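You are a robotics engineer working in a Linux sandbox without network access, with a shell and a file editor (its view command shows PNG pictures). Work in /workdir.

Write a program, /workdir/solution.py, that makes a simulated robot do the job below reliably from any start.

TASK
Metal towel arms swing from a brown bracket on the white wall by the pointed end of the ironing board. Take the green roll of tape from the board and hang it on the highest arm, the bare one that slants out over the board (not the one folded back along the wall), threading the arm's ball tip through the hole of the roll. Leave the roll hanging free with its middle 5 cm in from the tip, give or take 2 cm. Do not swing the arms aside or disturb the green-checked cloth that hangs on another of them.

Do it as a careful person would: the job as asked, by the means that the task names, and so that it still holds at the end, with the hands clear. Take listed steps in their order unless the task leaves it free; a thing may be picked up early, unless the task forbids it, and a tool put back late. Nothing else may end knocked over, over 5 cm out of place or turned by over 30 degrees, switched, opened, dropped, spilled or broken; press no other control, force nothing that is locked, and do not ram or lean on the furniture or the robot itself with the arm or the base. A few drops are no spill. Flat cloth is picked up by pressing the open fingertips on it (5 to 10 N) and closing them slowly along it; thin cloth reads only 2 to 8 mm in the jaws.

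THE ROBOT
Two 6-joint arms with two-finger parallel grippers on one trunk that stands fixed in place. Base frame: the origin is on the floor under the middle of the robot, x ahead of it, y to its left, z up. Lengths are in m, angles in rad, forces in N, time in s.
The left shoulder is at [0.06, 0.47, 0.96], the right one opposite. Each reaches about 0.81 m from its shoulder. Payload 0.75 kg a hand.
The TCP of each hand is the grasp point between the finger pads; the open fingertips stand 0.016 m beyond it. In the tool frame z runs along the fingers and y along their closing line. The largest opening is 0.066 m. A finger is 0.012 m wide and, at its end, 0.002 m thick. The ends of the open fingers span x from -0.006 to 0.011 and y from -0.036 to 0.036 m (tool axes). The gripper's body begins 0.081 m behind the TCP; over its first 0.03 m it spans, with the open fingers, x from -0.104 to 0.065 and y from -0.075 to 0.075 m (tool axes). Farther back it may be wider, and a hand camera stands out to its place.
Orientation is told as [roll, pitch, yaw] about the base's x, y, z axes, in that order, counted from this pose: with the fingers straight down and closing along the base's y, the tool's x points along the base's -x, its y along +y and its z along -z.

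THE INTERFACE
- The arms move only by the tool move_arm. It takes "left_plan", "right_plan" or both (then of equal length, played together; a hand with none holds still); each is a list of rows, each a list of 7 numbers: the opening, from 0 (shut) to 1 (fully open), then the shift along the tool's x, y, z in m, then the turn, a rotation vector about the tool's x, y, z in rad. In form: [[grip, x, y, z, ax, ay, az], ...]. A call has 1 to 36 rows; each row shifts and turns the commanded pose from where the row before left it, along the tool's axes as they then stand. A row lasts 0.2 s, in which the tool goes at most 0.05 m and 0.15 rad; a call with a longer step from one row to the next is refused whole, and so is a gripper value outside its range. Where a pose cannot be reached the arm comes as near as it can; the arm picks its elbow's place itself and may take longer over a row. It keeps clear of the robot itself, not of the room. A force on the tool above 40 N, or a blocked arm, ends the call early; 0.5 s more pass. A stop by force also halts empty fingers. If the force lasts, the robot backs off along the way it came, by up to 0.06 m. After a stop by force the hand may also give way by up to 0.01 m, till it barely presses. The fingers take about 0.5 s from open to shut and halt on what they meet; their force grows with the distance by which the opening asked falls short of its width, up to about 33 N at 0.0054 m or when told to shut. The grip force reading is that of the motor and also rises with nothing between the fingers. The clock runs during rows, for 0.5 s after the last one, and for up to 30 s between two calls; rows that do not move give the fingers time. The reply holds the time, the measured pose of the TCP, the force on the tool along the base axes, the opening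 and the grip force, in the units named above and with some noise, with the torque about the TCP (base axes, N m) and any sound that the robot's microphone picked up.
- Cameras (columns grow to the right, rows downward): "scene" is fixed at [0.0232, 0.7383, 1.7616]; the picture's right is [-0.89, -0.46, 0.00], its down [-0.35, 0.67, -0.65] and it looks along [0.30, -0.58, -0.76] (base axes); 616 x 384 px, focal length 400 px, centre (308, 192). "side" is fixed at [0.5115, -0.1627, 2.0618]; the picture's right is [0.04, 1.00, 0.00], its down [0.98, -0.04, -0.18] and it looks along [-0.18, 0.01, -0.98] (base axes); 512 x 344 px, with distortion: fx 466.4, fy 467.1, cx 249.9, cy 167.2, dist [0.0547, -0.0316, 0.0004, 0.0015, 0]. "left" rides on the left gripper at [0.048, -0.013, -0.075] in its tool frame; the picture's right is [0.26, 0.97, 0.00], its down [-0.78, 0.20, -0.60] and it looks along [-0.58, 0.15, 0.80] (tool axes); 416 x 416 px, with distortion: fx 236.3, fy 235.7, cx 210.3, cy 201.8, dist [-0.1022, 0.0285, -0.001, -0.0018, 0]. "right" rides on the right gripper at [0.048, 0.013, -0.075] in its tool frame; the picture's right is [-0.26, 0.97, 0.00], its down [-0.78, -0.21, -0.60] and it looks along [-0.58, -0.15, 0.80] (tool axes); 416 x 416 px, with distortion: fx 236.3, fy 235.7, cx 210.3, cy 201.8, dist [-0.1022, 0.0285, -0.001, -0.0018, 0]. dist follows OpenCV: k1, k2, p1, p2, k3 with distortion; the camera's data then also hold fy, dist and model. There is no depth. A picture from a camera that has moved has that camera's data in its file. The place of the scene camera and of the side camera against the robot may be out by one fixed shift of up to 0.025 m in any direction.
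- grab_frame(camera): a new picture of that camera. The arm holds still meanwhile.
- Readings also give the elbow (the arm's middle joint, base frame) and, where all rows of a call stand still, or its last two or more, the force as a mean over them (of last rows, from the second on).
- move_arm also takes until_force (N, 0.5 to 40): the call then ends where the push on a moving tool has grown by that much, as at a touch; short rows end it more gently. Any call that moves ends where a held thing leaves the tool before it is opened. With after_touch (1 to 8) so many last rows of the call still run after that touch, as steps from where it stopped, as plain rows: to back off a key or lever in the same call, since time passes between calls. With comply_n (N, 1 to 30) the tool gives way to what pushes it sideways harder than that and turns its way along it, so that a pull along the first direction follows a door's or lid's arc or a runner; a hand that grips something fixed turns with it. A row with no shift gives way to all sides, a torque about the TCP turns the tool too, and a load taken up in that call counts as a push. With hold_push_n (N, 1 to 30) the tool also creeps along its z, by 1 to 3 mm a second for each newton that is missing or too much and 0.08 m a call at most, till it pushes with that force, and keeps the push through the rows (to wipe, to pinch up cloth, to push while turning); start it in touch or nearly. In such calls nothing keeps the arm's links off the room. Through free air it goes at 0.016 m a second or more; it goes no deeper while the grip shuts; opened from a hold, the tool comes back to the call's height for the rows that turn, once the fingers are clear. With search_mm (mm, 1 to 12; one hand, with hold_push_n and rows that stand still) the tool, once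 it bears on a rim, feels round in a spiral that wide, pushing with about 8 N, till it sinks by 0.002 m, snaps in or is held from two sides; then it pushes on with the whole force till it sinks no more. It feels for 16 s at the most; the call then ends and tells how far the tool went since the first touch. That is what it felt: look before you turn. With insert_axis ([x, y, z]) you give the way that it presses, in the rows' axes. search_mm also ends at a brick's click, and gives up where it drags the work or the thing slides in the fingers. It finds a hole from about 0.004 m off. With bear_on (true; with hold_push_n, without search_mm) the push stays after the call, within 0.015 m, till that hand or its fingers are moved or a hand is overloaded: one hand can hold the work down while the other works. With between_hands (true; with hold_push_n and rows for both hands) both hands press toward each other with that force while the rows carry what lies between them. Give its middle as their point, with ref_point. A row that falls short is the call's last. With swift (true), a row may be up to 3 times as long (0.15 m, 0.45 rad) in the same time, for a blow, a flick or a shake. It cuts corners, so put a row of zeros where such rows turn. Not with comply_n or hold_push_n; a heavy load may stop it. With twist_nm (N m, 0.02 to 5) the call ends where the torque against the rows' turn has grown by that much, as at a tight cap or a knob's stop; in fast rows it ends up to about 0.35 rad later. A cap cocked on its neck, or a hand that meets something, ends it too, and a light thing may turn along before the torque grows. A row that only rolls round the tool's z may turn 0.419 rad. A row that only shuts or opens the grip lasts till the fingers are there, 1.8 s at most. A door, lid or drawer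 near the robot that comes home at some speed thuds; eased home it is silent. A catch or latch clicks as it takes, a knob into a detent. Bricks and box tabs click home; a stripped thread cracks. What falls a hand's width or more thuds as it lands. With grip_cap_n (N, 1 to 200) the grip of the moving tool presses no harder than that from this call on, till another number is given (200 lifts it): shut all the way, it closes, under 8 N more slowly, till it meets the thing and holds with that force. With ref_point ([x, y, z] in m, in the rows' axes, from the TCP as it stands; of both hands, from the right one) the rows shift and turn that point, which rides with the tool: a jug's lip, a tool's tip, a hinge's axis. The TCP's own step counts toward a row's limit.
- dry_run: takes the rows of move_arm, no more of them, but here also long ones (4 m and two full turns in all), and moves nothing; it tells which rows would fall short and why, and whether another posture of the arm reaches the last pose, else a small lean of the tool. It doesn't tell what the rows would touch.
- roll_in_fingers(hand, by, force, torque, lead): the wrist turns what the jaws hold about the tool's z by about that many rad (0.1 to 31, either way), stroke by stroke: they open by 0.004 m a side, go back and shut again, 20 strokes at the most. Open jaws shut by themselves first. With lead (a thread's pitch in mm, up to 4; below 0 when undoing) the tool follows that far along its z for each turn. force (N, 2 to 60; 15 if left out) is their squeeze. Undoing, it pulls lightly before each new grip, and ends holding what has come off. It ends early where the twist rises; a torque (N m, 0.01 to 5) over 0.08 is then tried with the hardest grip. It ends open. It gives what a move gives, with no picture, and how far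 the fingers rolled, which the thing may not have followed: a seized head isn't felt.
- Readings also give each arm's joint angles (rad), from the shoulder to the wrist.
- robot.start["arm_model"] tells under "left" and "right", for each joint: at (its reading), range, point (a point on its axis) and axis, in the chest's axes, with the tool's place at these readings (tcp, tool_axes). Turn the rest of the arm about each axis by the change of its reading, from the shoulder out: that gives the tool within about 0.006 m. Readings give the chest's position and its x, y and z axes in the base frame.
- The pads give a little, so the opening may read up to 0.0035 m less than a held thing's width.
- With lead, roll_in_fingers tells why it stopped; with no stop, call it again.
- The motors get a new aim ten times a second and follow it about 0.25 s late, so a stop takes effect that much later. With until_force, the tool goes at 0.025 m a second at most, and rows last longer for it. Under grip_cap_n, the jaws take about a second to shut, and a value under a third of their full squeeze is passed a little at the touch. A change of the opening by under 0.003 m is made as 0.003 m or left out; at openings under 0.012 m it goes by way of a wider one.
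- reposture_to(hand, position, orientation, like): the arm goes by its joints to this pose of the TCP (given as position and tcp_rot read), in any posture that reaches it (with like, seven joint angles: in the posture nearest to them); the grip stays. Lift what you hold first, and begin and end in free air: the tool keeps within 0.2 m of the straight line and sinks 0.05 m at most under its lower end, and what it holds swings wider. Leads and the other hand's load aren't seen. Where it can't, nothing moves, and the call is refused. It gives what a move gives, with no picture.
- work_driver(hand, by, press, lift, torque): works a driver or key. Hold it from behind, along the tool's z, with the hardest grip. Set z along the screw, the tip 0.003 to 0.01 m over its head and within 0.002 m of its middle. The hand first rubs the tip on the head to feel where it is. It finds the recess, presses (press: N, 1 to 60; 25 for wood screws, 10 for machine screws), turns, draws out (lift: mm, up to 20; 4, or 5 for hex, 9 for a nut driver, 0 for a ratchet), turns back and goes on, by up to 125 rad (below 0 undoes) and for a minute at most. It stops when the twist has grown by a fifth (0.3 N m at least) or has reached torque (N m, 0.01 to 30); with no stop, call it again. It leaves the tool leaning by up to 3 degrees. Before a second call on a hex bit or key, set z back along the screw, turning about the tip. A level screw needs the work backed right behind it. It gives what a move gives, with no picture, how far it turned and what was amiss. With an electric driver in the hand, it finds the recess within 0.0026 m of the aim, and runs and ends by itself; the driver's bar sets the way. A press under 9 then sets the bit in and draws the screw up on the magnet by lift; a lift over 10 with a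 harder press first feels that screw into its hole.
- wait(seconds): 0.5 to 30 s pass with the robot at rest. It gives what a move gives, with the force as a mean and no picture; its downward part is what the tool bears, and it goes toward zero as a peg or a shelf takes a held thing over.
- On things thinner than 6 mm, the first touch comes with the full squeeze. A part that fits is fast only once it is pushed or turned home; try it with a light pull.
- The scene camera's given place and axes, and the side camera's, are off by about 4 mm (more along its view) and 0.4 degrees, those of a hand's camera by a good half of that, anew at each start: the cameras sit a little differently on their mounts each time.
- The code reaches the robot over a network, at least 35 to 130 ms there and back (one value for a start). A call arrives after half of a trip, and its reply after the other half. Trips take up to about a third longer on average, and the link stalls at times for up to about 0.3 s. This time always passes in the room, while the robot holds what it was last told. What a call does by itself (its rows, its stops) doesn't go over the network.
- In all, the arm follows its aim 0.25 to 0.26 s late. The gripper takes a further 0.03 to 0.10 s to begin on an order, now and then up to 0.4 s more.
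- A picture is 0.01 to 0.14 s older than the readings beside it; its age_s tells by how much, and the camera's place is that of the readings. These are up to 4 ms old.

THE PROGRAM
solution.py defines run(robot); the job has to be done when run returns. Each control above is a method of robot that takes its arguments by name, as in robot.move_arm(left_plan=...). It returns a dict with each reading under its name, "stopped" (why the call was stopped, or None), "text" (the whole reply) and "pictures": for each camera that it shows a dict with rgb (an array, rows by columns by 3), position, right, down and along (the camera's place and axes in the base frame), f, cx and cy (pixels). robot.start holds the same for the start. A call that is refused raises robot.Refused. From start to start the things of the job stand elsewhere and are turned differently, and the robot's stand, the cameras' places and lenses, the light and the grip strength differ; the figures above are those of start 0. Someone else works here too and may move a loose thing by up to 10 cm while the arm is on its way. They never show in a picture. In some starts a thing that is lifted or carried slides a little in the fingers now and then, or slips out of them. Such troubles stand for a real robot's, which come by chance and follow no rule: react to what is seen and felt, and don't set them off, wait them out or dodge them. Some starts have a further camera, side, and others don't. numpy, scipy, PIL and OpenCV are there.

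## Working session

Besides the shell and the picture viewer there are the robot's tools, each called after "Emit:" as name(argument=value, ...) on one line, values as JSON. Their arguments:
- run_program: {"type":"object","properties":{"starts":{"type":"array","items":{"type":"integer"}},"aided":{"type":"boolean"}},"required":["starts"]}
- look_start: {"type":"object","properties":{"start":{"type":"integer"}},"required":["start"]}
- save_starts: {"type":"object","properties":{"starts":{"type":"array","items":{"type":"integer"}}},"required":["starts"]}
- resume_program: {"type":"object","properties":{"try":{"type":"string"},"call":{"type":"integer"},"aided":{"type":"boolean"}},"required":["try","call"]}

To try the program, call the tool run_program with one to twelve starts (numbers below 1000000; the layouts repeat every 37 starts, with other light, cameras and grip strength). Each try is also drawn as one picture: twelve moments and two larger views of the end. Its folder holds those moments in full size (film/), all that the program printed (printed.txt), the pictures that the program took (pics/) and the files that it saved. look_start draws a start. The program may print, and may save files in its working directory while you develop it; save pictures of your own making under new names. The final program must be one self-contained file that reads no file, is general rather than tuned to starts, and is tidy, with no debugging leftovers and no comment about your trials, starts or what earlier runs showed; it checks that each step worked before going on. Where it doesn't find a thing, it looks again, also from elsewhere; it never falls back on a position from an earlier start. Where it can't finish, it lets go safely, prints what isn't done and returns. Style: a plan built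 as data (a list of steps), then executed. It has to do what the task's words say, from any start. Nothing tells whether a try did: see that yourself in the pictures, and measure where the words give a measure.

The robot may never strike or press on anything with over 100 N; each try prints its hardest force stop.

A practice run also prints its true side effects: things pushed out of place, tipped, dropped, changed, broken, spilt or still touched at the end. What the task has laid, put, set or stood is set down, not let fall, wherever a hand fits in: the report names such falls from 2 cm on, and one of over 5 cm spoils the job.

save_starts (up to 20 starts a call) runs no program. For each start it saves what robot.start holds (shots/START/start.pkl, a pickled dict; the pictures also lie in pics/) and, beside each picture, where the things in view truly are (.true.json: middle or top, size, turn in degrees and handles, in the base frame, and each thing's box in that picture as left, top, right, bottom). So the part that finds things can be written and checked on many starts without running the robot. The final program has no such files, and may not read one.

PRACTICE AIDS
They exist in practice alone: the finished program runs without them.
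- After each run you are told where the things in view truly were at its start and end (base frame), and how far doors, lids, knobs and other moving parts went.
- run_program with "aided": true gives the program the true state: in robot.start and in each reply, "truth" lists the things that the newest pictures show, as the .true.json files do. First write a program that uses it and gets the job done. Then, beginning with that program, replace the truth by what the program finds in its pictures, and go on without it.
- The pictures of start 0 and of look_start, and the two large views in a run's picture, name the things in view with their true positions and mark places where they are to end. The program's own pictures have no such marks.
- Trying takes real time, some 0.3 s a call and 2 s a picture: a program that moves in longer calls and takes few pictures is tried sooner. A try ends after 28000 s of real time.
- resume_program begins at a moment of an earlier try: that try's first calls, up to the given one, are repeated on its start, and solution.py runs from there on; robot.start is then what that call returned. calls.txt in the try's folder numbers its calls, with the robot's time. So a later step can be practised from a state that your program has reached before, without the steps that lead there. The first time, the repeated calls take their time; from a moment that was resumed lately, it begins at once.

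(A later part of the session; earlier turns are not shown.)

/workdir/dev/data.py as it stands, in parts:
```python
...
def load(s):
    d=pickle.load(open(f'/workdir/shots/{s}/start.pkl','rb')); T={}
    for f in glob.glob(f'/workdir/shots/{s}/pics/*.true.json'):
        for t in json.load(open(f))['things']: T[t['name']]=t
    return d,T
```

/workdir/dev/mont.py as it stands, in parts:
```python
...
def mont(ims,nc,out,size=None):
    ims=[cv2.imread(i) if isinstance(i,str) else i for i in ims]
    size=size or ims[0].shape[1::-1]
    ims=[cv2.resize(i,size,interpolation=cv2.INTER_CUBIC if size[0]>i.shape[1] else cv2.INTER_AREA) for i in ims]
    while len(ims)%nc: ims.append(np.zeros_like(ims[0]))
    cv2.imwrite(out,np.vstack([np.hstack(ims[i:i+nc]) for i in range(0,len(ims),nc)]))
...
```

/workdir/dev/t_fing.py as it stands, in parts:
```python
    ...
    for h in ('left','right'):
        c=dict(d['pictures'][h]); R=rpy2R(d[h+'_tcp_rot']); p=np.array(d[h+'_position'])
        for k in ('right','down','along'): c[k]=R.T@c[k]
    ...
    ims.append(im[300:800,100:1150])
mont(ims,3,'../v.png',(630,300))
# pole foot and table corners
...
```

View /workdir/v.png

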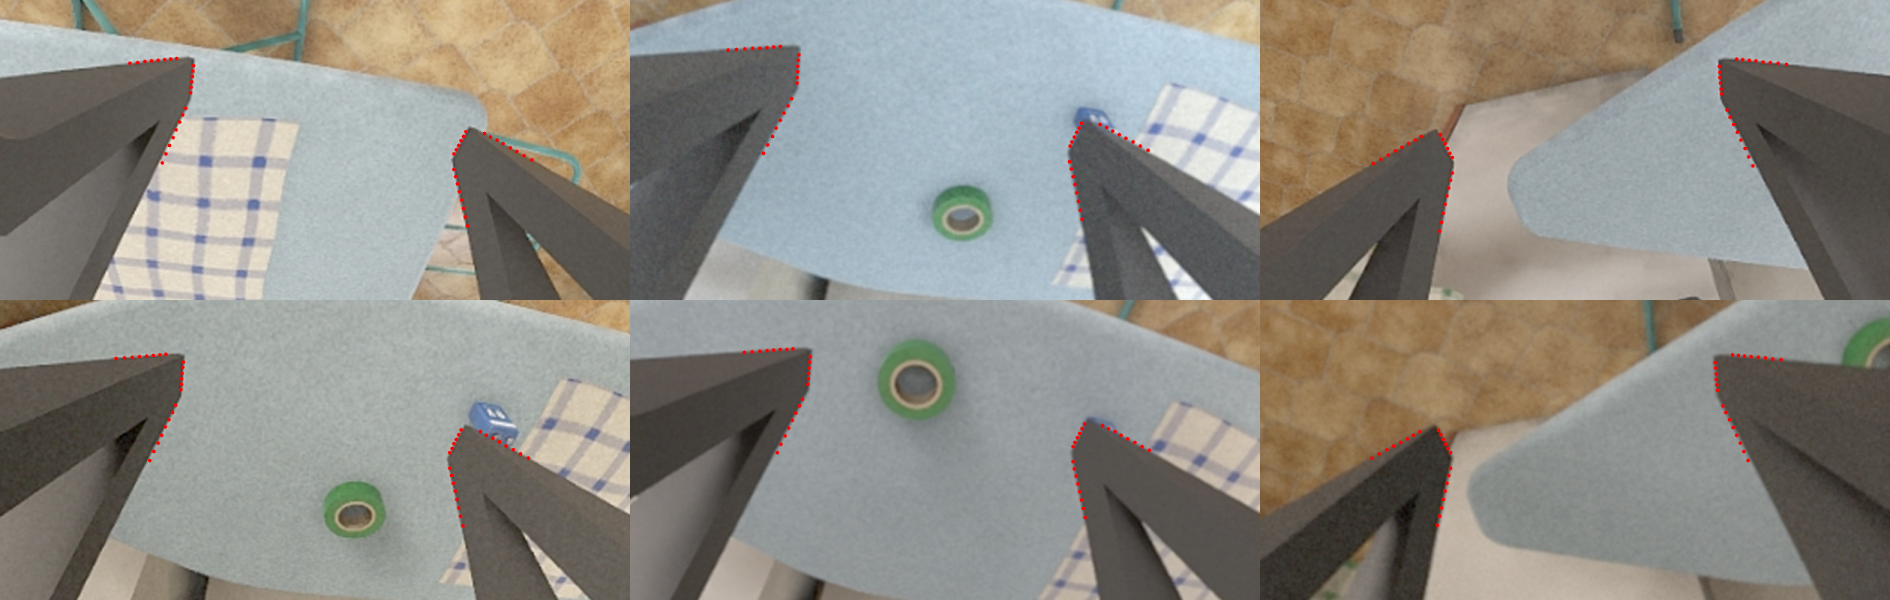

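```bash
cd /workdir/dev; cat > a_base.py <<'E'
"""Take the green roll of tape from the ironing board and hang it on the top towel arm.

The fixed cameras give the rough places of the roll and the rack. The roll is gripped across
its outside, which leaves the hole free, with the hand leaning so that its camera looks through
the hole. All close work is steered by that camera, since the arms' readings are degrees off.
"""
from dataclasses import dataclass, field

import cv2
import numpy as np
from scipy.ndimage import gaussian_filter1d
from scipy.optimize import least_squares
from scipy.spatial.transform import Rotation

X, Y, Z = np.eye(3)
HANDS = ("left", "right")

# Sizes of the things (m, rad).
BOARD_Z = 0.879
ROLL_R, CORE_R, HOLE_R, ROLL_WIDTH = 0.031, 0.0206, 0.0172, 0.019
BALL_R, ROD_R, ROD_LENGTH = 0.0085, 0.006, 0.365
RODS = [(1.07, 0.0), (0.98, -0.70), (1.04, 1.31), (1.01, 1.19)]  # height, angle to the top one
WALL_NORMAL = 0.70  # angle to the top rod
CLUTTER_R, CLUTTER_HEIGHT = 0.018, 0.05
HANG_DEPTH = 0.05 - 0.007  # of the roll's middle behind the ball's middle

# The robot.
SHOULDER = {"left": np.array([0.06, 0.47, 0.96]), "right": np.array([0.06, -0.47, 0.96])}
JOINT_SIGN = {"left": np.array([-1, 1, 1, -1, 1, -1]), "right": np.ones(6)}
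UPPER_ARM, FOREARM, HAND_LENGTH, ELBOW_OFFSET = 0.3059, 0.3, 0.2, 0.197
JOINT_LOW = np.array([-3.0, -1.75, 0.36, -3.02, 0.12, -3.02])
JOINT_HIGH = np.array([3.0, 1.2, 3.0, 3.02, 2.18, 3.02])
MAST, MAST_R = np.array([-0.21, 0.0]), 0.04
FINGERS_DOWN = np.diag([-1.0, 1.0, -1.0])
FINGERTIP = np.array([0.0035, 0.0, 0.016])
FINGER_EDGES = [  # outline of an open fingertip in the tool frame: from, to, way out
    ((-0.0013, 0.033, 0.016), (0.0084, 0.033, 0.016), (0.0, -1.0, 0.3)),
    ((-0.0013, 0.033, 0.016), (-0.006, 0.033, -0.009), (-1.0, -1.0, 0.0)),
    ((0.0084, 0.035, 0.016), (0.0129, 0.042, -0.004), (1.0, 0.0, 0.5)),
]
FINGER_BALLS = np.array([(0.003, side * y, z, r) for side in (-1, 1) for y, z, r in (
    (0.035, 0.008, 0.008), (0.040, -0.012, 0.012), (0.047, -0.035, 0.017))])
HAND_BALLS = np.array([  # x, y, z, radius in the tool frame
    (0.0, -0.053, -0.065, 0.022), (0.0, 0.053, -0.065, 0.022), (0.0, -0.045, -0.105, 0.035),
    (0.0, 0.045, -0.105, 0.035), (0.05, 0.0, -0.088, 0.022), (-0.085, 0.0, -0.118, 0.031),
    (-0.04, 0.0, -0.125, 0.03), (0.0, 0.0, -0.15, 0.04), (0.0, 0.0, -0.2, 0.045)])
ROLL_BALL = np.array([(0.0, 0.0, 0.012, 0.033)])


class Setback(Exception):
    """A step did not work out; the job is looked at and planned anew."""


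# ---------------------------------------------------------------- geometry

def norm(v):
    return np.linalg.norm(v, axis=-1)


def unit(v):
    return v / norm(v)[..., None]


def level(angle):
    """The level unit vector at this angle to the base's x."""
    return np.stack([np.cos(angle), np.sin(angle), np.zeros_like(angle)], -1)


def rotation(rotvec):
    rotvec = np.asarray(rotvec, float)
    return Rotation.from_rotvec(rotvec.reshape(-1, 3)).as_matrix().reshape(rotvec.shape + (3,))


def turn(axis, angle):
    return rotation(np.multiply.outer(angle, axis))


def rotvec_of(matrix):
    return Rotation.from_matrix(matrix).as_rotvec()


def apply(matrix, vector):
    return (matrix @ np.asarray(vector)[..., None])[..., 0]


def circle(axis, count):
    """Unit vectors all round an axis."""
    first = unit(np.cross(axis, np.eye(3)[np.argmin(np.abs(axis))]))
    angles = np.linspace(0, 2 * np.pi, count, endpoint=False)[:, None]
    return np.cos(angles) * first + np.sin(angles) * np.cross(axis, first)


def segment_distance(points, start, end):
    span = end - start
    share = np.clip((points - start) @ span / (span @ span), 0, 1)
    return norm(points - start - share[..., None] * span)


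# ---------------------------------------------------------------- kinematics

def links(hand, joints):
    """Elbow, wrist, TCP and tool axes for joint angles (any batch of them)."""
    swing, shoulder, elbow, twist, bend, roll = np.moveaxis(joints, -1, 0)
    plane = turn(Z, swing)
    elbow_at = SHOULDER[hand] + UPPER_ARM * (plane @ turn(Y, shoulder + ELBOW_OFFSET))[..., 2]
    forearm = plane @ turn(Y, shoulder + elbow)
    wrist_at = elbow_at + FOREARM * forearm[..., 2]
    axes = forearm @ turn(Z, twist) @ turn(Y, bend) @ turn(Z, roll)
    return elbow_at, wrist_at, wrist_at + HAND_LENGTH * axes[..., 2], axes


def joints_for(hand, tcp, axes):
    """Joint angles for tool poses, elbow up. A pose out of reach gives a straight elbow."""
    wrist = tcp - HAND_LENGTH * axes[..., 2] - SHOULDER[hand]
    span = np.clip(norm(wrist), 0.05, UPPER_ARM + FOREARM - 1e-6)
    swing = np.arctan2(wrist[..., 1], wrist[..., 0])
    slope = np.arctan2(norm(wrist[..., :2]), wrist[..., 2])
    excess = UPPER_ARM ** 2 - FOREARM ** 2
    upper = slope - np.arccos((span ** 2 + excess) / (2 * UPPER_ARM * span))
    fore = slope + np.arccos((span ** 2 - excess) / (2 * FOREARM * span))
    m = np.swapaxes(turn(Z, swing) @ turn(Y, fore), -1, -2) @ axes
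    return np.stack([swing, upper - ELBOW_OFFSET, fore - upper + ELBOW_OFFSET,
                     np.arctan2(m[..., 1, 2], m[..., 0, 2]), np.arccos(np.clip(m[..., 2, 2], -1, 1)),
                     np.arctan2(m[..., 2, 1], -m[..., 2, 0])], -1)


def joint_slack(joints):
    return np.minimum(joints - JOINT_LOW, JOINT_HIGH - joints).min(-1)


def body(hand, joints, holding=False):
    """Balls that cover an arm: their middles and radii, fingers first, then hand, then links."""
    elbow, wrist, tcp, axes = links(hand, joints)
    tool = np.vstack([FINGER_BALLS, HAND_BALLS] + [ROLL_BALL] * holding)
    middles = [tcp[..., None, :] + tool[:, :3] @ np.swapaxes(axes, -1, -2)]
    for start, end, shares in ((elbow, wrist, (0, 0.2, 0.4, 0.6, 0.8)), (SHOULDER[hand], elbow, (0.4, 0.7))):
        middles.append(np.stack([start + share * (end - start) for share in shares], -2))
    return np.concatenate(middles, -2), np.r_[tool[:, 3], 0.06, 0.05, 0.04, 0.04, 0.045, 0.05, 0.05]


E
cat > b_vision.py <<'E'
# ---------------------------------------------------------------- pictures

class View:
    """A picture with its camera, in the base frame unless another place is given."""

    def __init__(self, picture, position=None, axes=None):
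        self.rgb = np.asarray(picture["rgb"], np.float32)
        self.position = np.array(picture["position"], float) if position is None else position
        self.axes = camera_axes(picture) if axes is None else axes
        self.focal = np.array([picture["f"], picture.get("fy", picture["f"])], float)
        self.centre = np.array([picture["cx"], picture["cy"]], float)
        self.dist = np.array(picture.get("dist", np.zeros(5)), float)
        red, green, blue = cv2.split(cv2.GaussianBlur(self.rgb, (0, 0), 0.7))
        self.bright = np.log((red + green + blue) / 3 + 20)
        self.green = (green - np.maximum(red, blue)) / (green + 15)
        self.blue = (blue - red) / (blue + 15)

    def project(self, points):
        """Pixels of points; those behind or far beside the camera land outside the picture."""
        local = (points - self.position) @ self.axes
        depth = np.maximum(local[..., 2], 1e-6)
        x, y = np.clip(local[..., 0] / depth, -2, 2), np.clip(local[..., 1] / depth, -2, 2)
        k1, k2, p1, p2, k3 = self.dist
        r = x * x + y * y
        gain = 1 + np.minimum(r, 2) * (k1 + np.minimum(r, 2) * (k2 + np.minimum(r, 2) * k3))
        bent = np.stack([x * gain + 2 * p1 * x * y + p2 * (r + 2 * x * x),
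                         y * gain + 2 * p2 * x * y + p1 * (r + 2 * y * y)], -1)
        return self.centre + self.focal * bent

    def rays(self, pixels):
        flat = ((np.asarray(pixels, float) - self.centre) / self.focal).reshape(-1, 1, 2)
        flat = cv2.undistortPoints(flat, np.eye(3), self.dist).reshape(-1, 2)
        return unit(np.c_[flat, np.ones(len(flat))] @ self.axes.T)

    def on_plane(self, pixels, height):
        rays = self.rays(pixels)
        return self.position + rays * (height - self.position[2]) / np.minimum(rays[:, 2:], -0.05)

    def shows(self, pixels):
        return ((pixels > 1) & (pixels < np.array(self.rgb.shape[1::-1]) - 2)).all(-1)


def camera_axes(picture):
    return np.array([picture["right"], picture["down"], picture["along"]], float).T


def sample(image, pixels):
    """Values of an image at a table (rows, columns, 2) of pixels."""
    return cv2.remap(image, pixels.astype(np.float32), None, cv2.INTER_LINEAR,
                     borderMode=cv2.BORDER_REPLICATE)


def blobs(mask, least):
    """The pixels of each patch of a mask that has at least so many."""
    count, labels, stats, _ = cv2.connectedComponentsWithStats(mask.astype(np.uint8))
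    return [np.argwhere(labels == k)[:, ::-1] for k in range(1, count) if stats[k, 4] >= least]


def patch_on_board(view, pixels, height):
    """Middle, diameter and area of a patch of pixels, laid on a level plane."""
    points = view.on_plane(pixels, height)
    middle, radius = cv2.minEnclosingCircle(np.float32(points[:, :2] * 1000))
    corner = view.on_plane(pixels.mean(0) + [(0, 0), (1, 0), (0, 1)], height)
    pixel_area = norm(np.cross(corner[1] - corner[0], corner[2] - corner[0]))
    return np.r_[np.array(middle) / 1000, height], radius / 500, len(pixels) * pixel_area


def spot_roll(view):
    """Rough middle of the roll on the board and the share of it that shows, or None."""
    best = None
    for pixels in blobs(view.green > 0.16, 25):
        middle, diameter, area = patch_on_board(view, pixels, BOARD_Z + 0.7 * ROLL_WIDTH)
        share = area / (np.pi * (ROLL_R ** 2 - CORE_R ** 2))
        near = min(norm(middle - SHOULDER[hand]) for hand in HANDS) < 0.85 and middle[0] > 0
        pure = np.median(view.green[pixels[:, 1], pixels[:, 0]]) > 0.22
        if near and pure and 0.045 < diameter < 0.1 and 0.3 < share < 2.5 and (not best or share > best[1]):
            best = np.r_[middle[:2], BOARD_Z + ROLL_WIDTH / 2], share
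    return best


def board_mask(view):
    """Pixels of the board's pale blue cover."""
    return cv2.medianBlur(np.uint8((view.blue > 0.02) & (view.blue < 0.42) & (view.bright > 4.3)), 5)


def spot_clutter(view):
    """Places of small deep blue things that stand on the board."""
    board = board_mask(view)
    if board.sum() < 500:
        return []
    deep = view.blue > np.median(view.blue[board > 0]) + 0.2
    places = []
    for pixels in blobs(cv2.morphologyEx(np.uint8(deep), cv2.MORPH_CLOSE, np.ones((3, 3))), 12):
        middle, diameter, area = patch_on_board(view, pixels, BOARD_Z + 0.55 * CLUTTER_HEIGHT)
        around = view.project(middle + (diameter / 2 + 0.01) * circle(Z, 24))
        if 0.02 < diameter < 0.1 and area > 2.2e-4 and sample(board, around[None]).mean() > 0.3:
            places.append(middle[:2])
    return places


def plan_view(view, image, height, grid):
    """An image laid out on a level plane over a grid of x, y, and where it is seen at all."""
    pixels = view.project(np.dstack([grid, np.full(grid.shape[:2], height)]))
    return sample(image, pixels), view.shows(pixels)


def make_grid(x_range, y_range, cell):
    return np.dstack(np.meshgrid(np.arange(*x_range, cell), np.arange(*y_range, cell), indexing="ij"))


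def rod_evidence(view, height, grid, ways):
    """How much each cell of a plane looks like a grey rod, for each of its ways, and like a dark ball."""
    rgb, seen = plan_view(view, view.rgb, height, grid)
    red, green, blue = cv2.split(np.log(rgb + 20))
    light, tint = (red + green + blue) / 3, red - blue
    grey = seen * np.exp(-(cv2.GaussianBlur(tint, (0, 0), 0.7) - 0.08) ** 2 / 0.18)
    row, column = np.mgrid[-5:6, -5:6].astype(np.float32)

    def response(kernel):
        kernel = 2 * kernel / np.abs(kernel).sum()
        return cv2.magnitude(cv2.filter2D(light, -1, kernel), cv2.filter2D(tint, -1, kernel))

    rods = np.zeros((ways,) + light.shape, np.float32)
    for way in range(ways):
        cos, sin = np.cos(np.pi * way / ways), np.sin(np.pi * way / ways)
        along, across = row * cos + column * sin, column * cos - row * sin
        for width in (0.85, 1.65):
            bell = np.exp(-along ** 2 / 16 - across ** 2 / (2 * width ** 2))
            ridge = bell * (1 - (across / width) ** 2)
            ridge -= bell * ridge.sum() / bell.sum()
            rods[way] = np.maximum(rods[way], response(ridge) - 0.7 * response(bell * across))
    rods = np.clip(rods / 0.2, 0, 1) * np.float32(grey)
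    rods = np.clip(rods - 0.7 * np.roll(rods, ways // 2, 0), 0, 1)
    soft = cv2.GaussianBlur(light, (0, 0), 1.2)
    ring = np.sort([np.roll(soft, step, (0, 1)) for step in np.int32(np.round(4.5 * circle(Z, 8)[:, :2]))], 0)
    balls = np.clip((ring[1] - soft) / 0.3, 0, 1) * seen * (soft < 4.7)
    return rods, cv2.dilate(np.float32(balls), np.ones((3, 3)))


def spot_rack(view):
    """Best fit of the rack's four rods to a picture: score, hinge (x, y), heading of the top rod."""
    cell, ways, rim = 0.004, 18, 100
    grid = make_grid((-0.2, 1.4), (-1.1, 0.8), cell)
    evidence = [rod_evidence(view, height, grid, ways) for height, _ in RODS]

    def out_from_hinges(table, angle, distance):
        i, j = rim + np.int32(np.round(level(angle)[:2] * distance / cell))
        return table[i:i + table.shape[0] - 2 * rim, j:j + table.shape[1] - 2 * rim]

    best = (-np.inf, None, None)
    for heading in np.radians(np.arange(0, 360, 1.0)):
        score = 0
        for (_, offset), (rods, balls), weight in zip(RODS, evidence, (1.0, 0.7, 0.35, 0.35)):
            angle = heading + offset
            rod = rods[round(angle / np.pi * ways) % ways]
            shaft = sum(out_from_hinges(rod, angle, d) for d in np.linspace(0.04, ROD_LENGTH - 0.02, 12))
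            score = score + weight * (shaft / 12 + 0.3 * out_from_hinges(balls, angle, ROD_LENGTH)
                                      - 0.2 * out_from_hinges(rod, angle, ROD_LENGTH + 0.03))
        i, j = np.unravel_index(score.argmax(), score.shape)
        if score[i, j] > best[0]:
            best = (float(score[i, j]), grid[rim + i, rim + j], heading)
    return best


def fit_outline(view, image, outline, start, spread, reaches, least):
    """Move a model until its outline lies where the image rises by at least so much a pixel.

    outline(values) gives points, their tangents and the way the image rises there; spread is
    how far each value may be from its start. Returns the values and which points found an edge.
    """
    values = start
    for reach in reaches:
        points, tangents, rising = outline(values)
        pixels = view.project(points)
        normals = unit(view.project(points + 1e-4 * tangents) - pixels)[:, ::-1] * (1, -1)
        normals *= np.sign((normals * (view.project(points + 1e-4 * rising) - pixels)).sum(1))[:, None]
        steps = np.arange(-reach, reach + 0.1, 0.2)
        profiles = sample(image, pixels[:, None] + normals[:, None] * steps[:, None])
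        slopes = gaussian_filter1d(profiles, 3, axis=1, order=1, mode="nearest") / 0.2
        edges = pixels + normals * steps[slopes.argmax(1), None]
        found = (slopes.max(1) > least) & view.shows(edges)

        def misses(values):
            return ((view.project(outline(values)[0]) - edges) * normals).sum(1) * found

        values = least_squares(lambda v: np.r_[misses(v), 0.4 * (v - start) / spread], values,
                               loss="cauchy", f_scale=max(0.4, reach / 6), x_scale=spread).x
    return values, found & (np.abs(misses(values)) < 1.0)


def fit_fingers(view):
    """How far the open fingertips appear from their place in the tool frame, or None."""
    shares = np.linspace(0.15, 0.85, 8)[:, None]
    edges = np.array([np.array(edge) * (1, side, 1) for side in (-1, 1) for edge in FINGER_EDGES])
    points = np.vstack([start + shares * (end - start) for start, end, _ in edges])
    tangents = np.repeat(unit(edges[:, 1] - edges[:, 0]), len(shares), 0)
    rising = np.repeat(edges[:, 2], len(shares), 0)
    shift, found = fit_outline(view, view.bright, lambda shift: (points + shift, tangents, rising),
                               np.zeros(3), np.full(3, 0.004), (14, 8, 4, 2), 0.08)
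    return shift if found.mean() > 0.75 else None


def fit_roll(view, middle, axis, leeway):
    """Middle and axis (away from the camera) of the roll near a guess, or None."""
    spokes = circle(axis, 48)
    shifts = np.stack(np.meshgrid(*[np.linspace(-leeway, leeway, 13)] * 3), -1).reshape(-1, 1, 3)
    faces = middle - axis * ROLL_WIDTH / 2 + shifts

    def greenness(radius):
        return np.clip(sample(view.green, view.project(faces + radius * spokes)), 0, 0.3).mean(1)

    match = (greenness(CORE_R + 0.0025) + greenness(ROLL_R - 0.0025)
             - greenness(CORE_R - 0.002) - greenness(ROLL_R + 0.004))
    face = faces[match.argmax(), 0]
    skyline = spokes[spokes @ (face - view.position) > -ROLL_R]
    rims = np.vstack([CORE_R * spokes, ROLL_R * skyline])
    rising = np.vstack([spokes, -skyline])

    def outline(values):
        tilt = rotation(values[3:]).T
        return values[:3] + rims @ tilt, np.cross(axis, unit(rims)) @ tilt, rising @ tilt

    values, found = fit_outline(view, np.minimum(view.green, 0.45), outline, np.r_[face, 0, 0, 0],
                                np.r_[[0.01] * 3, [0.1] * 3], (7, 4, 2, 2), 0.03)
    if found.mean() < 0.5:
        return None
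    axis = rotation(values[3:]) @ axis
    return values[:3] + axis * ROLL_WIDTH / 2, axis


def fit_ball(view, guess, leeway):
    """Middle of the rod's dark ball near a guess, or None."""
    distance = norm(guess - view.position)
    ray = (guess - view.position) / distance
    spokes = circle(ray, 32)
    steps = np.arange(-leeway, leeway + 1e-6, 0.002)
    across = (steps[:, None, None] * spokes[0] + steps[None, :, None] * spokes[8]).reshape(-1, 3)
    best = (0.0, None)
    for scale in 1 + np.linspace(-1, 1, 7) * min(leeway / distance, 0.2):
        middles = view.position + scale * (distance * ray + across)
        inner, outer = (sample(view.bright, view.project(middles[:, None] + share * BALL_R * spokes))
                        for share in (0.72, 1.28))
        rise = np.clip(outer - inner, -0.3, 0.5)
        score = rise.mean(1) + np.percentile(rise, 25, axis=1) - 0.7 * inner.std(1)
        if score.max() > best[0]:
            best = (score.max(), middles[score.argmax()])
    if best[1] is None:
        return None

    def outline(middle):
        sight = middle - view.position
        out = unit(spokes - np.outer(spokes @ unit(sight), unit(sight)))
        rim = BALL_R / np.sqrt(max(1 - BALL_R ** 2 / (sight @ sight), 0.1))
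        return middle + rim * out, np.cross(unit(sight), out), out

    size = view.focal[0] * BALL_R / distance
    middle, found = fit_outline(view, view.bright, outline, best[1], np.full(3, 0.02),
                                (1.5 + 0.2 * size, 1.5 + 0.1 * size, 1.5 + 0.05 * size), 0.05)
    return middle if found.mean() > 0.55 else None


E
cat a_base.py b_vision.py > lib.py
cat > t_vis.py <<'E'
from lib import *; from data import load
import sys,time
from multiprocessing import Pool
cv2.setNumThreads(1)
def f(s):
    d,T=load(s); line='%2d'%s; bat=T.get('block battery')
    for cam in ('scene','side','left'):
        v=View(d['pictures'][cam]); r=spot_roll(v); c=spot_clutter(v)
        line+=' | '+('%4.0f %4.0f s%.1f'%(*((r[0]-T['insulating tape']['centre'])[:2]*1000),r[1]) if r else ' '*14)
        line+=' %-22s'%(' '.join('(%.0f %.0f)'%tuple((p-(bat['centre'][:2] if bat else 0))*1000) for p in c))
    return line
with Pool(2) as p:
    for l in p.imap(f,range(40)): print(l)
E
python3 t_vis.py
```

```text
 0 |   -5   14 s1.4 (437 245)              |    1    9 s1.0 (450 234)              |                                      
 1 |   14    7 s1.0 (21 9)                 |    4   -3 s1.1 (6 -11)                |  -28    7 s1.2                       
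 2 |    0   -5 s1.4 (-1 -7)                |    2  -11 s1.0                        |    2   -3 s1.1 (1 -7)                
 3 |   16    7 s1.1 (22 6)                 |    6   -7 s1.0 (5 -9)                 |                                      
 4 |   10  -12 s1.0 (11 -9)                |                                       |   -6  -18 s1.3 (-2 -16)              
 5 |    7   -5 s1.1 (11 -16)               |    6    0 s1.1                        |   12   -9 s1.1 (11 -9)               
 6 |    2    7 s1.2 (9 8)                  |  -11   -2 s1.1 (-10 -6)               |   18   -8 s1.0 (18 -6)               
 7 |  -11   11 s1.4                        |  -10   -5 s1.0 (-10 -7)               |  -19  -16 s1.3                       
 8 |   -5    8 s1.0 (4 12)                 |  -17   -4 s1.2 (-16 -4)               |    5   -8 s1.5                       
 9 |   13    8 s1.0 (17 11)                |    8   -2 s1.2 (6 -3)                 |  -36  -22 s1.2 (-30 -22)             
10 |   -8    3 s1.2                        |  -11   -2 s1.2                        |  -21   -3 s1.1 (-29 -8)              
11 |   -7    6 s1.2                        |  -14   -3 s1.2 (461 276)              |                                      
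12 |    6    2 s1.1                        |    6  -16 s1.1 (10 -26)               |   -0    1 s1.3 (0 -10)               
13 |    4   -9 s1.1 (2 -10)                |   -2   -8 s1.0                        |   -1   -5 s1.1 (-13 -4)              
14 |   -6   14 s1.5 (649 376)              |   -4    8 s0.9                        |                                      
15 |  -15   15 s1.0                        |  -11    8 s1.1 (-10 -2)               |   -6    9 s1.3 (-13 1)               
16 |   -2   -6 s1.2                        |  -25   -6 s0.5 (-146 -183)            |  -15   -2 s1.1 (-16 -8)              
17 |   -8    1 s1.1 (-0 -2)                |   -5   -1 s1.0 (-3 -15)               |  -18  -13 s1.2 (-20 -18)             
18 |   -2   13 s1.2 (646 329)              |  -13    7 s1.0                        |                                      
19 |    9   12 s1.1 (16 16)                |   -0    7 s1.2                        |  -18    7 s1.1 (-26 4)               
20 |   -7    4 s1.1 (-3 9)                 |   -9   -0 s1.1 (-2 -5)                |   11    3 s1.4 (7 -2)                
21 |    2   12 s1.5 (-3 8)                 |    2   11 s1.1 (6 7)                  |    3   -3 s1.1 (5 -16)               
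22 |  -11   -1 s1.0 (-5 1)                 |  -10   -7 s1.0 (-5 -11)               |    1  -30 s1.3 (1 -26)               
23 |   10    3 s1.0 (15 3)                 |   13    6 s1.1 (13 6)                 |  -14  -13 s1.4 (-6 -18)              
24 |                                       |    1  -14 s1.1                        |   -3   11 s1.2 (-8 6)                
25 |    2   11 s1.1                        |    4   11 s0.5                        |    2   -1 s1.2 (2 -3)                
26 |   17   -3 s0.9 (23 -3)                |   14  -10 s1.0                        |    7  -28 s1.4 (13 -18)              
27 |    5   15 s1.0 (12 18)                |   -4    4 s1.1                        |  -13   -1 s1.2 (-10 1)               
28 |   12   -3 s1.2                        |    8  -12 s1.2 (6 -15)                |    3   14 s1.0 (4 12)                
29 |   -6   -5 s0.7                        |   -4    2 s1.1 (-0 -9)                |   -7   18 s1.5 (-12 2)               
30 |    6    3 s0.9 (13 6)                 |  -10   -4 s1.1 (-12 -15)              |    1   -3 s1.3 (2 -8)                
31 |   -6    6 s1.1 (-4 -0)                |   -8   -6 s1.3 (-8 -12) (-30 -427)    |    4   11 s1.3 (-14 1)               
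32 |   19    4 s1.2 (21 3)                 |   17    0 s0.9                        |   21  -18 s1.6 (12 -25)              
33 |   -0    4 s1.4                        |   10   -7 s1.0                        |                                      
34 |   -8    1 s1.2                        |  -12    2 s1.1 (-12 -9)               |   -2   51 s0.4                       
35 |  -11  -47 s1.7 (-10 -61)              |    3   -9 s1.1                        |    9    8 s1.4 (11 18)               
36 |  -15   18 s1.0 (-12 24)               |  -10    2 s0.9                        |                                      
37 |    7    5 s1.1                        |    9   -0 s0.9                        |    0   25 s1.5 (-124 -148)           
38 |   -4   18 s1.0 (-1 19)                |  -10    0 s1.2 (-12 -10)              |  -25    9 s1.5 (-31 -1)              
39 |   -4  -10 s1.1 (-5 -11)               |  -12   -6 s1.0 (-10 -12)              |    2   -4 s1.1                       
```

```bash
cd /workdir/dev; python3 - <<'E'
from lib import *; from data import load; from mont import mont
ims=[]
def crop(s,cam,P,txt):
    d,T=load(s); v=View(d['pictures'][cam]); 
    if isinstance(P,str): P=T[P]['centre']
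    u=np.int32(v.project(np.array(P))); im=cv2.copyMakeBorder(np.uint8(v.rgb[:,:,::-1]),90,90,90,90,0)[u[1]+60:u[1]+120,u[0]+60:u[0]+120]
    im=cv2.resize(im,(240,240),interpolation=cv2.INTER_NEAREST); sl=np.s_[max(u[1]-20,0):u[1]+20,max(u[0]-20,0):u[0]+20]
    b=board_mask(v)
    cv2.putText(im,f'{s}{cam} b{np.median(v.blue[b>0]):.2f}',(2,14),0,0.55,(0,255,255),2)
    if v.blue[sl].size: cv2.putText(im,f'g{np.percentile(v.green[sl],95):.2f} b{np.percentile(v.blue[sl],98):.2f}',(2,232),0,0.55,(0,255,255),2)
    ims.append(im)
for s,c in ((4,'side'),(24,'scene'),(16,'side'),(25,'side')): crop(s,c,'insulating tape','')
for s,c in ((2,'side'),(4,'side'),(5,'side'),(13,'side'),(19,'side'),(24,'scene'),(24,'side'),(26,'side'),(27,'side'),(32,'side'),(35,'side'),(36,'side'),(37,'side'),(8,'left'),(7,'left'),(25,'side'),(29,'scene')): crop(s,c,'block battery','')
crop(31,'side',[0.349,-0.047,0.9],'');crop(16,'side',[0.24,0.147,0.9],'');crop(37,'left',[0.322,0.082,0.9],'')
mont(ims,8,'../v.png')
E
```

```text
(no output)
```

View /workdir/v.png

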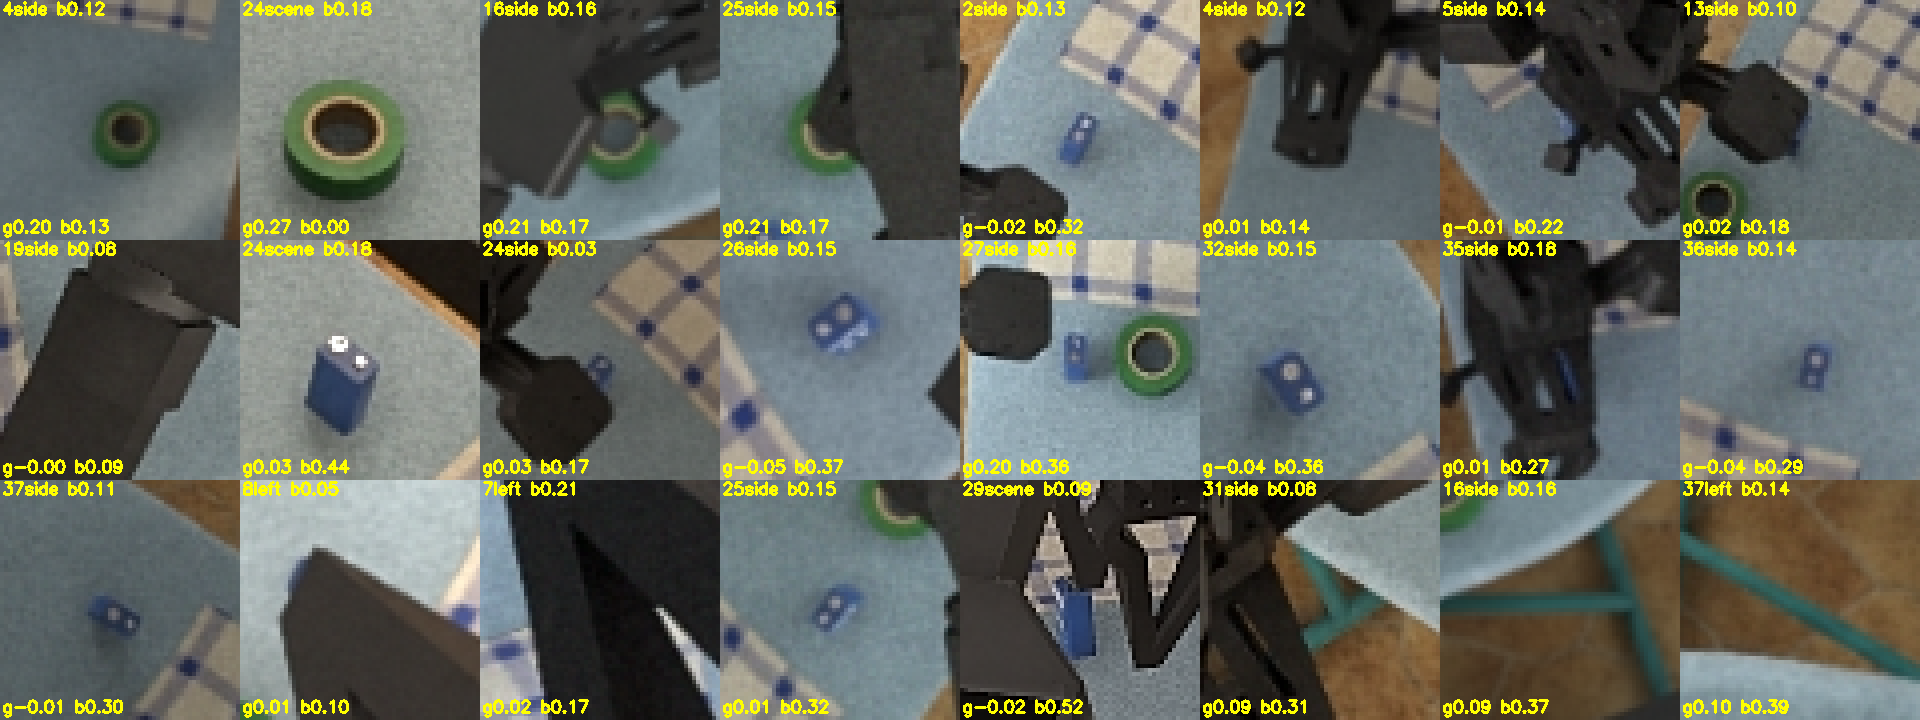

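```bash
cd /workdir; ls -la . dev runs; cat dev/a_base.py
```

```text
.:
total 19324
drwxr-xr-x  7 agent agent    4096 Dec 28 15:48 .
drwxr-xr-x 22 root  root     4096 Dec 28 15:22 ..
drwxr-xr-x  2 agent agent    4096 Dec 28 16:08 dev
-rw-r--r--  1 agent agent 4621567 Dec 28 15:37 m_scene0.png
-rw-r--r--  1 agent agent 6064723 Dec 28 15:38 m_scene1.png
-rw-r--r--  1 agent agent 2900412 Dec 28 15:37 m_side0.png
-rw-r--r--  1 agent agent 5148401 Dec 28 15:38 m_side1.png
drwxr-xr-x  2 agent agent    4096 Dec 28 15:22 pics
drwxr-xr-x  6 agent agent    4096 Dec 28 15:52 runs
drwxr-xr-x 42 agent agent    4096 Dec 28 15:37 shots
-rw-r--r--  1 agent agent    3733 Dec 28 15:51 solution.py
drwxr-xr-x  3 agent agent    4096 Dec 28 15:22 start0
-rw-r--r--  1 agent agent     809 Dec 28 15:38 tab.py
-rw-r--r--  1 agent agent 1004602 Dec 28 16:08 v.png

dev:
total 96
drwxr-xr-x 2 agent agent  4096 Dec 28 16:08 .
drwxr-xr-x 7 agent agent  4096 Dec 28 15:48 ..
-rw-r--r-- 1 agent agent  5954 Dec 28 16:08 a_base.py
-rw-r--r-- 1 agent agent 12991 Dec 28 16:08 b_vision.py
-rw-r--r-- 1 agent agent   784 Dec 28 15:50 cam.py
-rw-r--r-- 1 agent agent   258 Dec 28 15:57 data.py
-rw-r--r-- 1 agent agent  1157 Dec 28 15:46 kin.py
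-rw-r--r-- 1 agent agent 18945 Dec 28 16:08 lib.py
-rw-r--r-- 1 agent agent   535 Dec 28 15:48 mont.py
-rw-r--r-- 1 agent agent  1372 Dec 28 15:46 p1.py
-rw-r--r-- 1 agent agent  1123 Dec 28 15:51 p2.py
-rw-r--r-- 1 agent agent  1453 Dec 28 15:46 probe_head.py
-rw-r--r-- 1 agent agent  2764 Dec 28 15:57 rack.py
-rw-r--r-- 1 agent agent  3061 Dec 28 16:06 t_fing.py
-rw-r--r-- 1 agent agent   771 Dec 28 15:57 t_rack.py
-rw-r--r-- 1 agent agent   593 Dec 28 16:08 t_vis.py

runs:
total 24
drwxr-xr-x 6 agent agent 4096 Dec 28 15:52 .
drwxr-xr-x 7 agent agent 4096 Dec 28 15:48 ..
drwxr-xr-x 4 agent agent 4096 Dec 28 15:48 003_start1
drwxr-xr-x 4 agent agent 4096 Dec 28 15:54 004_start21
drwxr-xr-x 4 agent agent 4096 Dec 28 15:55 004_start23
drwxr-xr-x 4 agent agent 4096 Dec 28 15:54 004_start31
"""Take the green roll of tape from the ironing board and hang it on the top towel arm.

The fixed cameras give the rough places of the roll and the rack. The roll is gripped across
its outside, which leaves the hole free, with the hand leaning so that its camera looks through
the hole. All close work is steered by that camera, since the arms' readings are degrees off.
"""
from dataclasses import dataclass, field

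import cv2
import numpy as np
from scipy.ndimage import gaussian_filter1d
from scipy.optimize import least_squares
from scipy.spatial.transform import Rotation

X, Y, Z = np.eye(3)
HANDS = ("left", "right")

# Sizes of the things (m, rad).
BOARD_Z = 0.879
ROLL_R, CORE_R, HOLE_R, ROLL_WIDTH = 0.031, 0.0206, 0.0172, 0.019
BALL_R, ROD_R, ROD_LENGTH = 0.0085, 0.006, 0.365
RODS = [(1.07, 0.0), (0.98, -0.70), (1.04, 1.31), (1.01, 1.19)]  # height, angle to the top one
WALL_NORMAL = 0.70  # angle to the top rod
CLUTTER_R, CLUTTER_HEIGHT = 0.018, 0.05
HANG_DEPTH = 0.05 - 0.007  # of the roll's middle behind the ball's middle

# The robot.
SHOULDER = {"left": np.array([0.06, 0.47, 0.96]), "right": np.array([0.06, -0.47, 0.96])}
JOINT_SIGN = {"left": np.array([-1, 1, 1, -1, 1, -1]), "right": np.ones(6)}
UPPER_ARM, FOREARM, HAND_LENGTH, ELBOW_OFFSET = 0.3059, 0.3, 0.2, 0.197
JOINT_LOW = np.array([-3.0, -1.75, 0.36, -3.02, 0.12, -3.02])
JOINT_HIGH = np.array([3.0, 1.2, 3.0, 3.02, 2.18, 3.02])
MAST, MAST_R = np.array([-0.21, 0.0]), 0.04
FINGERS_DOWN = np.diag([-1.0, 1.0, -1.0])
FINGERTIP = np.array([0.0035, 0.0, 0.016])
FINGER_EDGES = [  # outline of an open fingertip in the tool frame: from, to, way out
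    ((-0.0013, 0.033, 0.016), (0.0084, 0.033, 0.016), (0.0, -1.0, 0.3)),
    ((-0.0013, 0.033, 0.016), (-0.006, 0.033, -0.009), (-1.0, -1.0, 0.0)),
    ((0.0084, 0.035, 0.016), (0.0129, 0.042, -0.004), (1.0, 0.0, 0.5)),
]
FINGER_BALLS = np.array([(0.003, side * y, z, r) for side in (-1, 1) for y, z, r in (
    (0.035, 0.008, 0.008), (0.040, -0.012, 0.012), (0.047, -0.035, 0.017))])
HAND_BALLS = np.array([  # x, y, z, radius in the tool frame
    (0.0, -0.053, -0.065, 0.022), (0.0, 0.053, -0.065, 0.022), (0.0, -0.045, -0.105, 0.035),
    (0.0, 0.045, -0.105, 0.035), (0.05, 0.0, -0.088, 0.022), (-0.085, 0.0, -0.118, 0.031),
    (-0.04, 0.0, -0.125, 0.03), (0.0, 0.0, -0.15, 0.04), (0.0, 0.0, -0.2, 0.045)])
ROLL_BALL = np.array([(0.0, 0.0, 0.012, 0.033)])


class Setback(Exception):
    """A step did not work out; the job is looked at and planned anew."""


# ---------------------------------------------------------------- geometry

def norm(v):
    return np.linalg.norm(v, axis=-1)


def unit(v):
    return v / norm(v)[..., None]


def level(angle):
    """The level unit vector at this angle to the base's x."""
    return np.stack([np.cos(angle), np.sin(angle), np.zeros_like(angle)], -1)


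def rotation(rotvec):
    rotvec = np.asarray(rotvec, float)
    return Rotation.from_rotvec(rotvec.reshape(-1, 3)).as_matrix().reshape(rotvec.shape + (3,))


def turn(axis, angle):
    return rotation(np.multiply.outer(angle, axis))


def rotvec_of(matrix):
    return Rotation.from_matrix(matrix).as_rotvec()


def apply(matrix, vector):
    return (matrix @ np.asarray(vector)[..., None])[..., 0]


def circle(axis, count):
    """Unit vectors all round an axis."""
    first = unit(np.cross(axis, np.eye(3)[np.argmin(np.abs(axis))]))
    angles = np.linspace(0, 2 * np.pi, count, endpoint=False)[:, None]
    return np.cos(angles) * first + np.sin(angles) * np.cross(axis, first)


def segment_distance(points, start, end):
    span = end - start
    share = np.clip((points - start) @ span / (span @ span), 0, 1)
    return norm(points - start - share[..., None] * span)


# ---------------------------------------------------------------- kinematics

def links(hand, joints):
    """Elbow, wrist, TCP and tool axes for joint angles (any batch of them)."""
    swing, shoulder, elbow, twist, bend, roll = np.moveaxis(joints, -1, 0)
    plane = turn(Z, swing)
    elbow_at = SHOULDER[hand] + UPPER_ARM * (plane @ turn(Y, shoulder + ELBOW_OFFSET))[..., 2]
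    forearm = plane @ turn(Y, shoulder + elbow)
    wrist_at = elbow_at + FOREARM * forearm[..., 2]
    axes = forearm @ turn(Z, twist) @ turn(Y, bend) @ turn(Z, roll)
    return elbow_at, wrist_at, wrist_at + HAND_LENGTH * axes[..., 2], axes


def joints_for(hand, tcp, axes):
    """Joint angles for tool poses, elbow up. A pose out of reach gives a straight elbow."""
    wrist = tcp - HAND_LENGTH * axes[..., 2] - SHOULDER[hand]
    span = np.clip(norm(wrist), 0.05, UPPER_ARM + FOREARM - 1e-6)
    swing = np.arctan2(wrist[..., 1], wrist[..., 0])
    slope = np.arctan2(norm(wrist[..., :2]), wrist[..., 2])
    excess = UPPER_ARM ** 2 - FOREARM ** 2
    upper = slope - np.arccos((span ** 2 + excess) / (2 * UPPER_ARM * span))
    fore = slope + np.arccos((span ** 2 - excess) / (2 * FOREARM * span))
    m = np.swapaxes(turn(Z, swing) @ turn(Y, fore), -1, -2) @ axes
    return np.stack([swing, upper - ELBOW_OFFSET, fore - upper + ELBOW_OFFSET,
                     np.arctan2(m[..., 1, 2], m[..., 0, 2]), np.arccos(np.clip(m[..., 2, 2], -1, 1)),
                     np.arctan2(m[..., 2, 1], -m[..., 2, 0])], -1)


def joint_slack(joints):
    return np.minimum(joints - JOINT_LOW, JOINT_HIGH - joints).min(-1)


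def body(hand, joints, holding=False):
    """Balls that cover an arm: their middles and radii, fingers first, then hand, then links."""
    elbow, wrist, tcp, axes = links(hand, joints)
    tool = np.vstack([FINGER_BALLS, HAND_BALLS] + [ROLL_BALL] * holding)
    middles = [tcp[..., None, :] + tool[:, :3] @ np.swapaxes(axes, -1, -2)]
    for start, end, shares in ((elbow, wrist, (0, 0.2, 0.4, 0.6, 0.8)), (SHOULDER[hand], elbow, (0.4, 0.7))):
        middles.append(np.stack([start + share * (end - start) for share in shares], -2))
    return np.concatenate(middles, -2), np.r_[tool[:, 3], 0.06, 0.05, 0.04, 0.04, 0.045, 0.05, 0.05]
```

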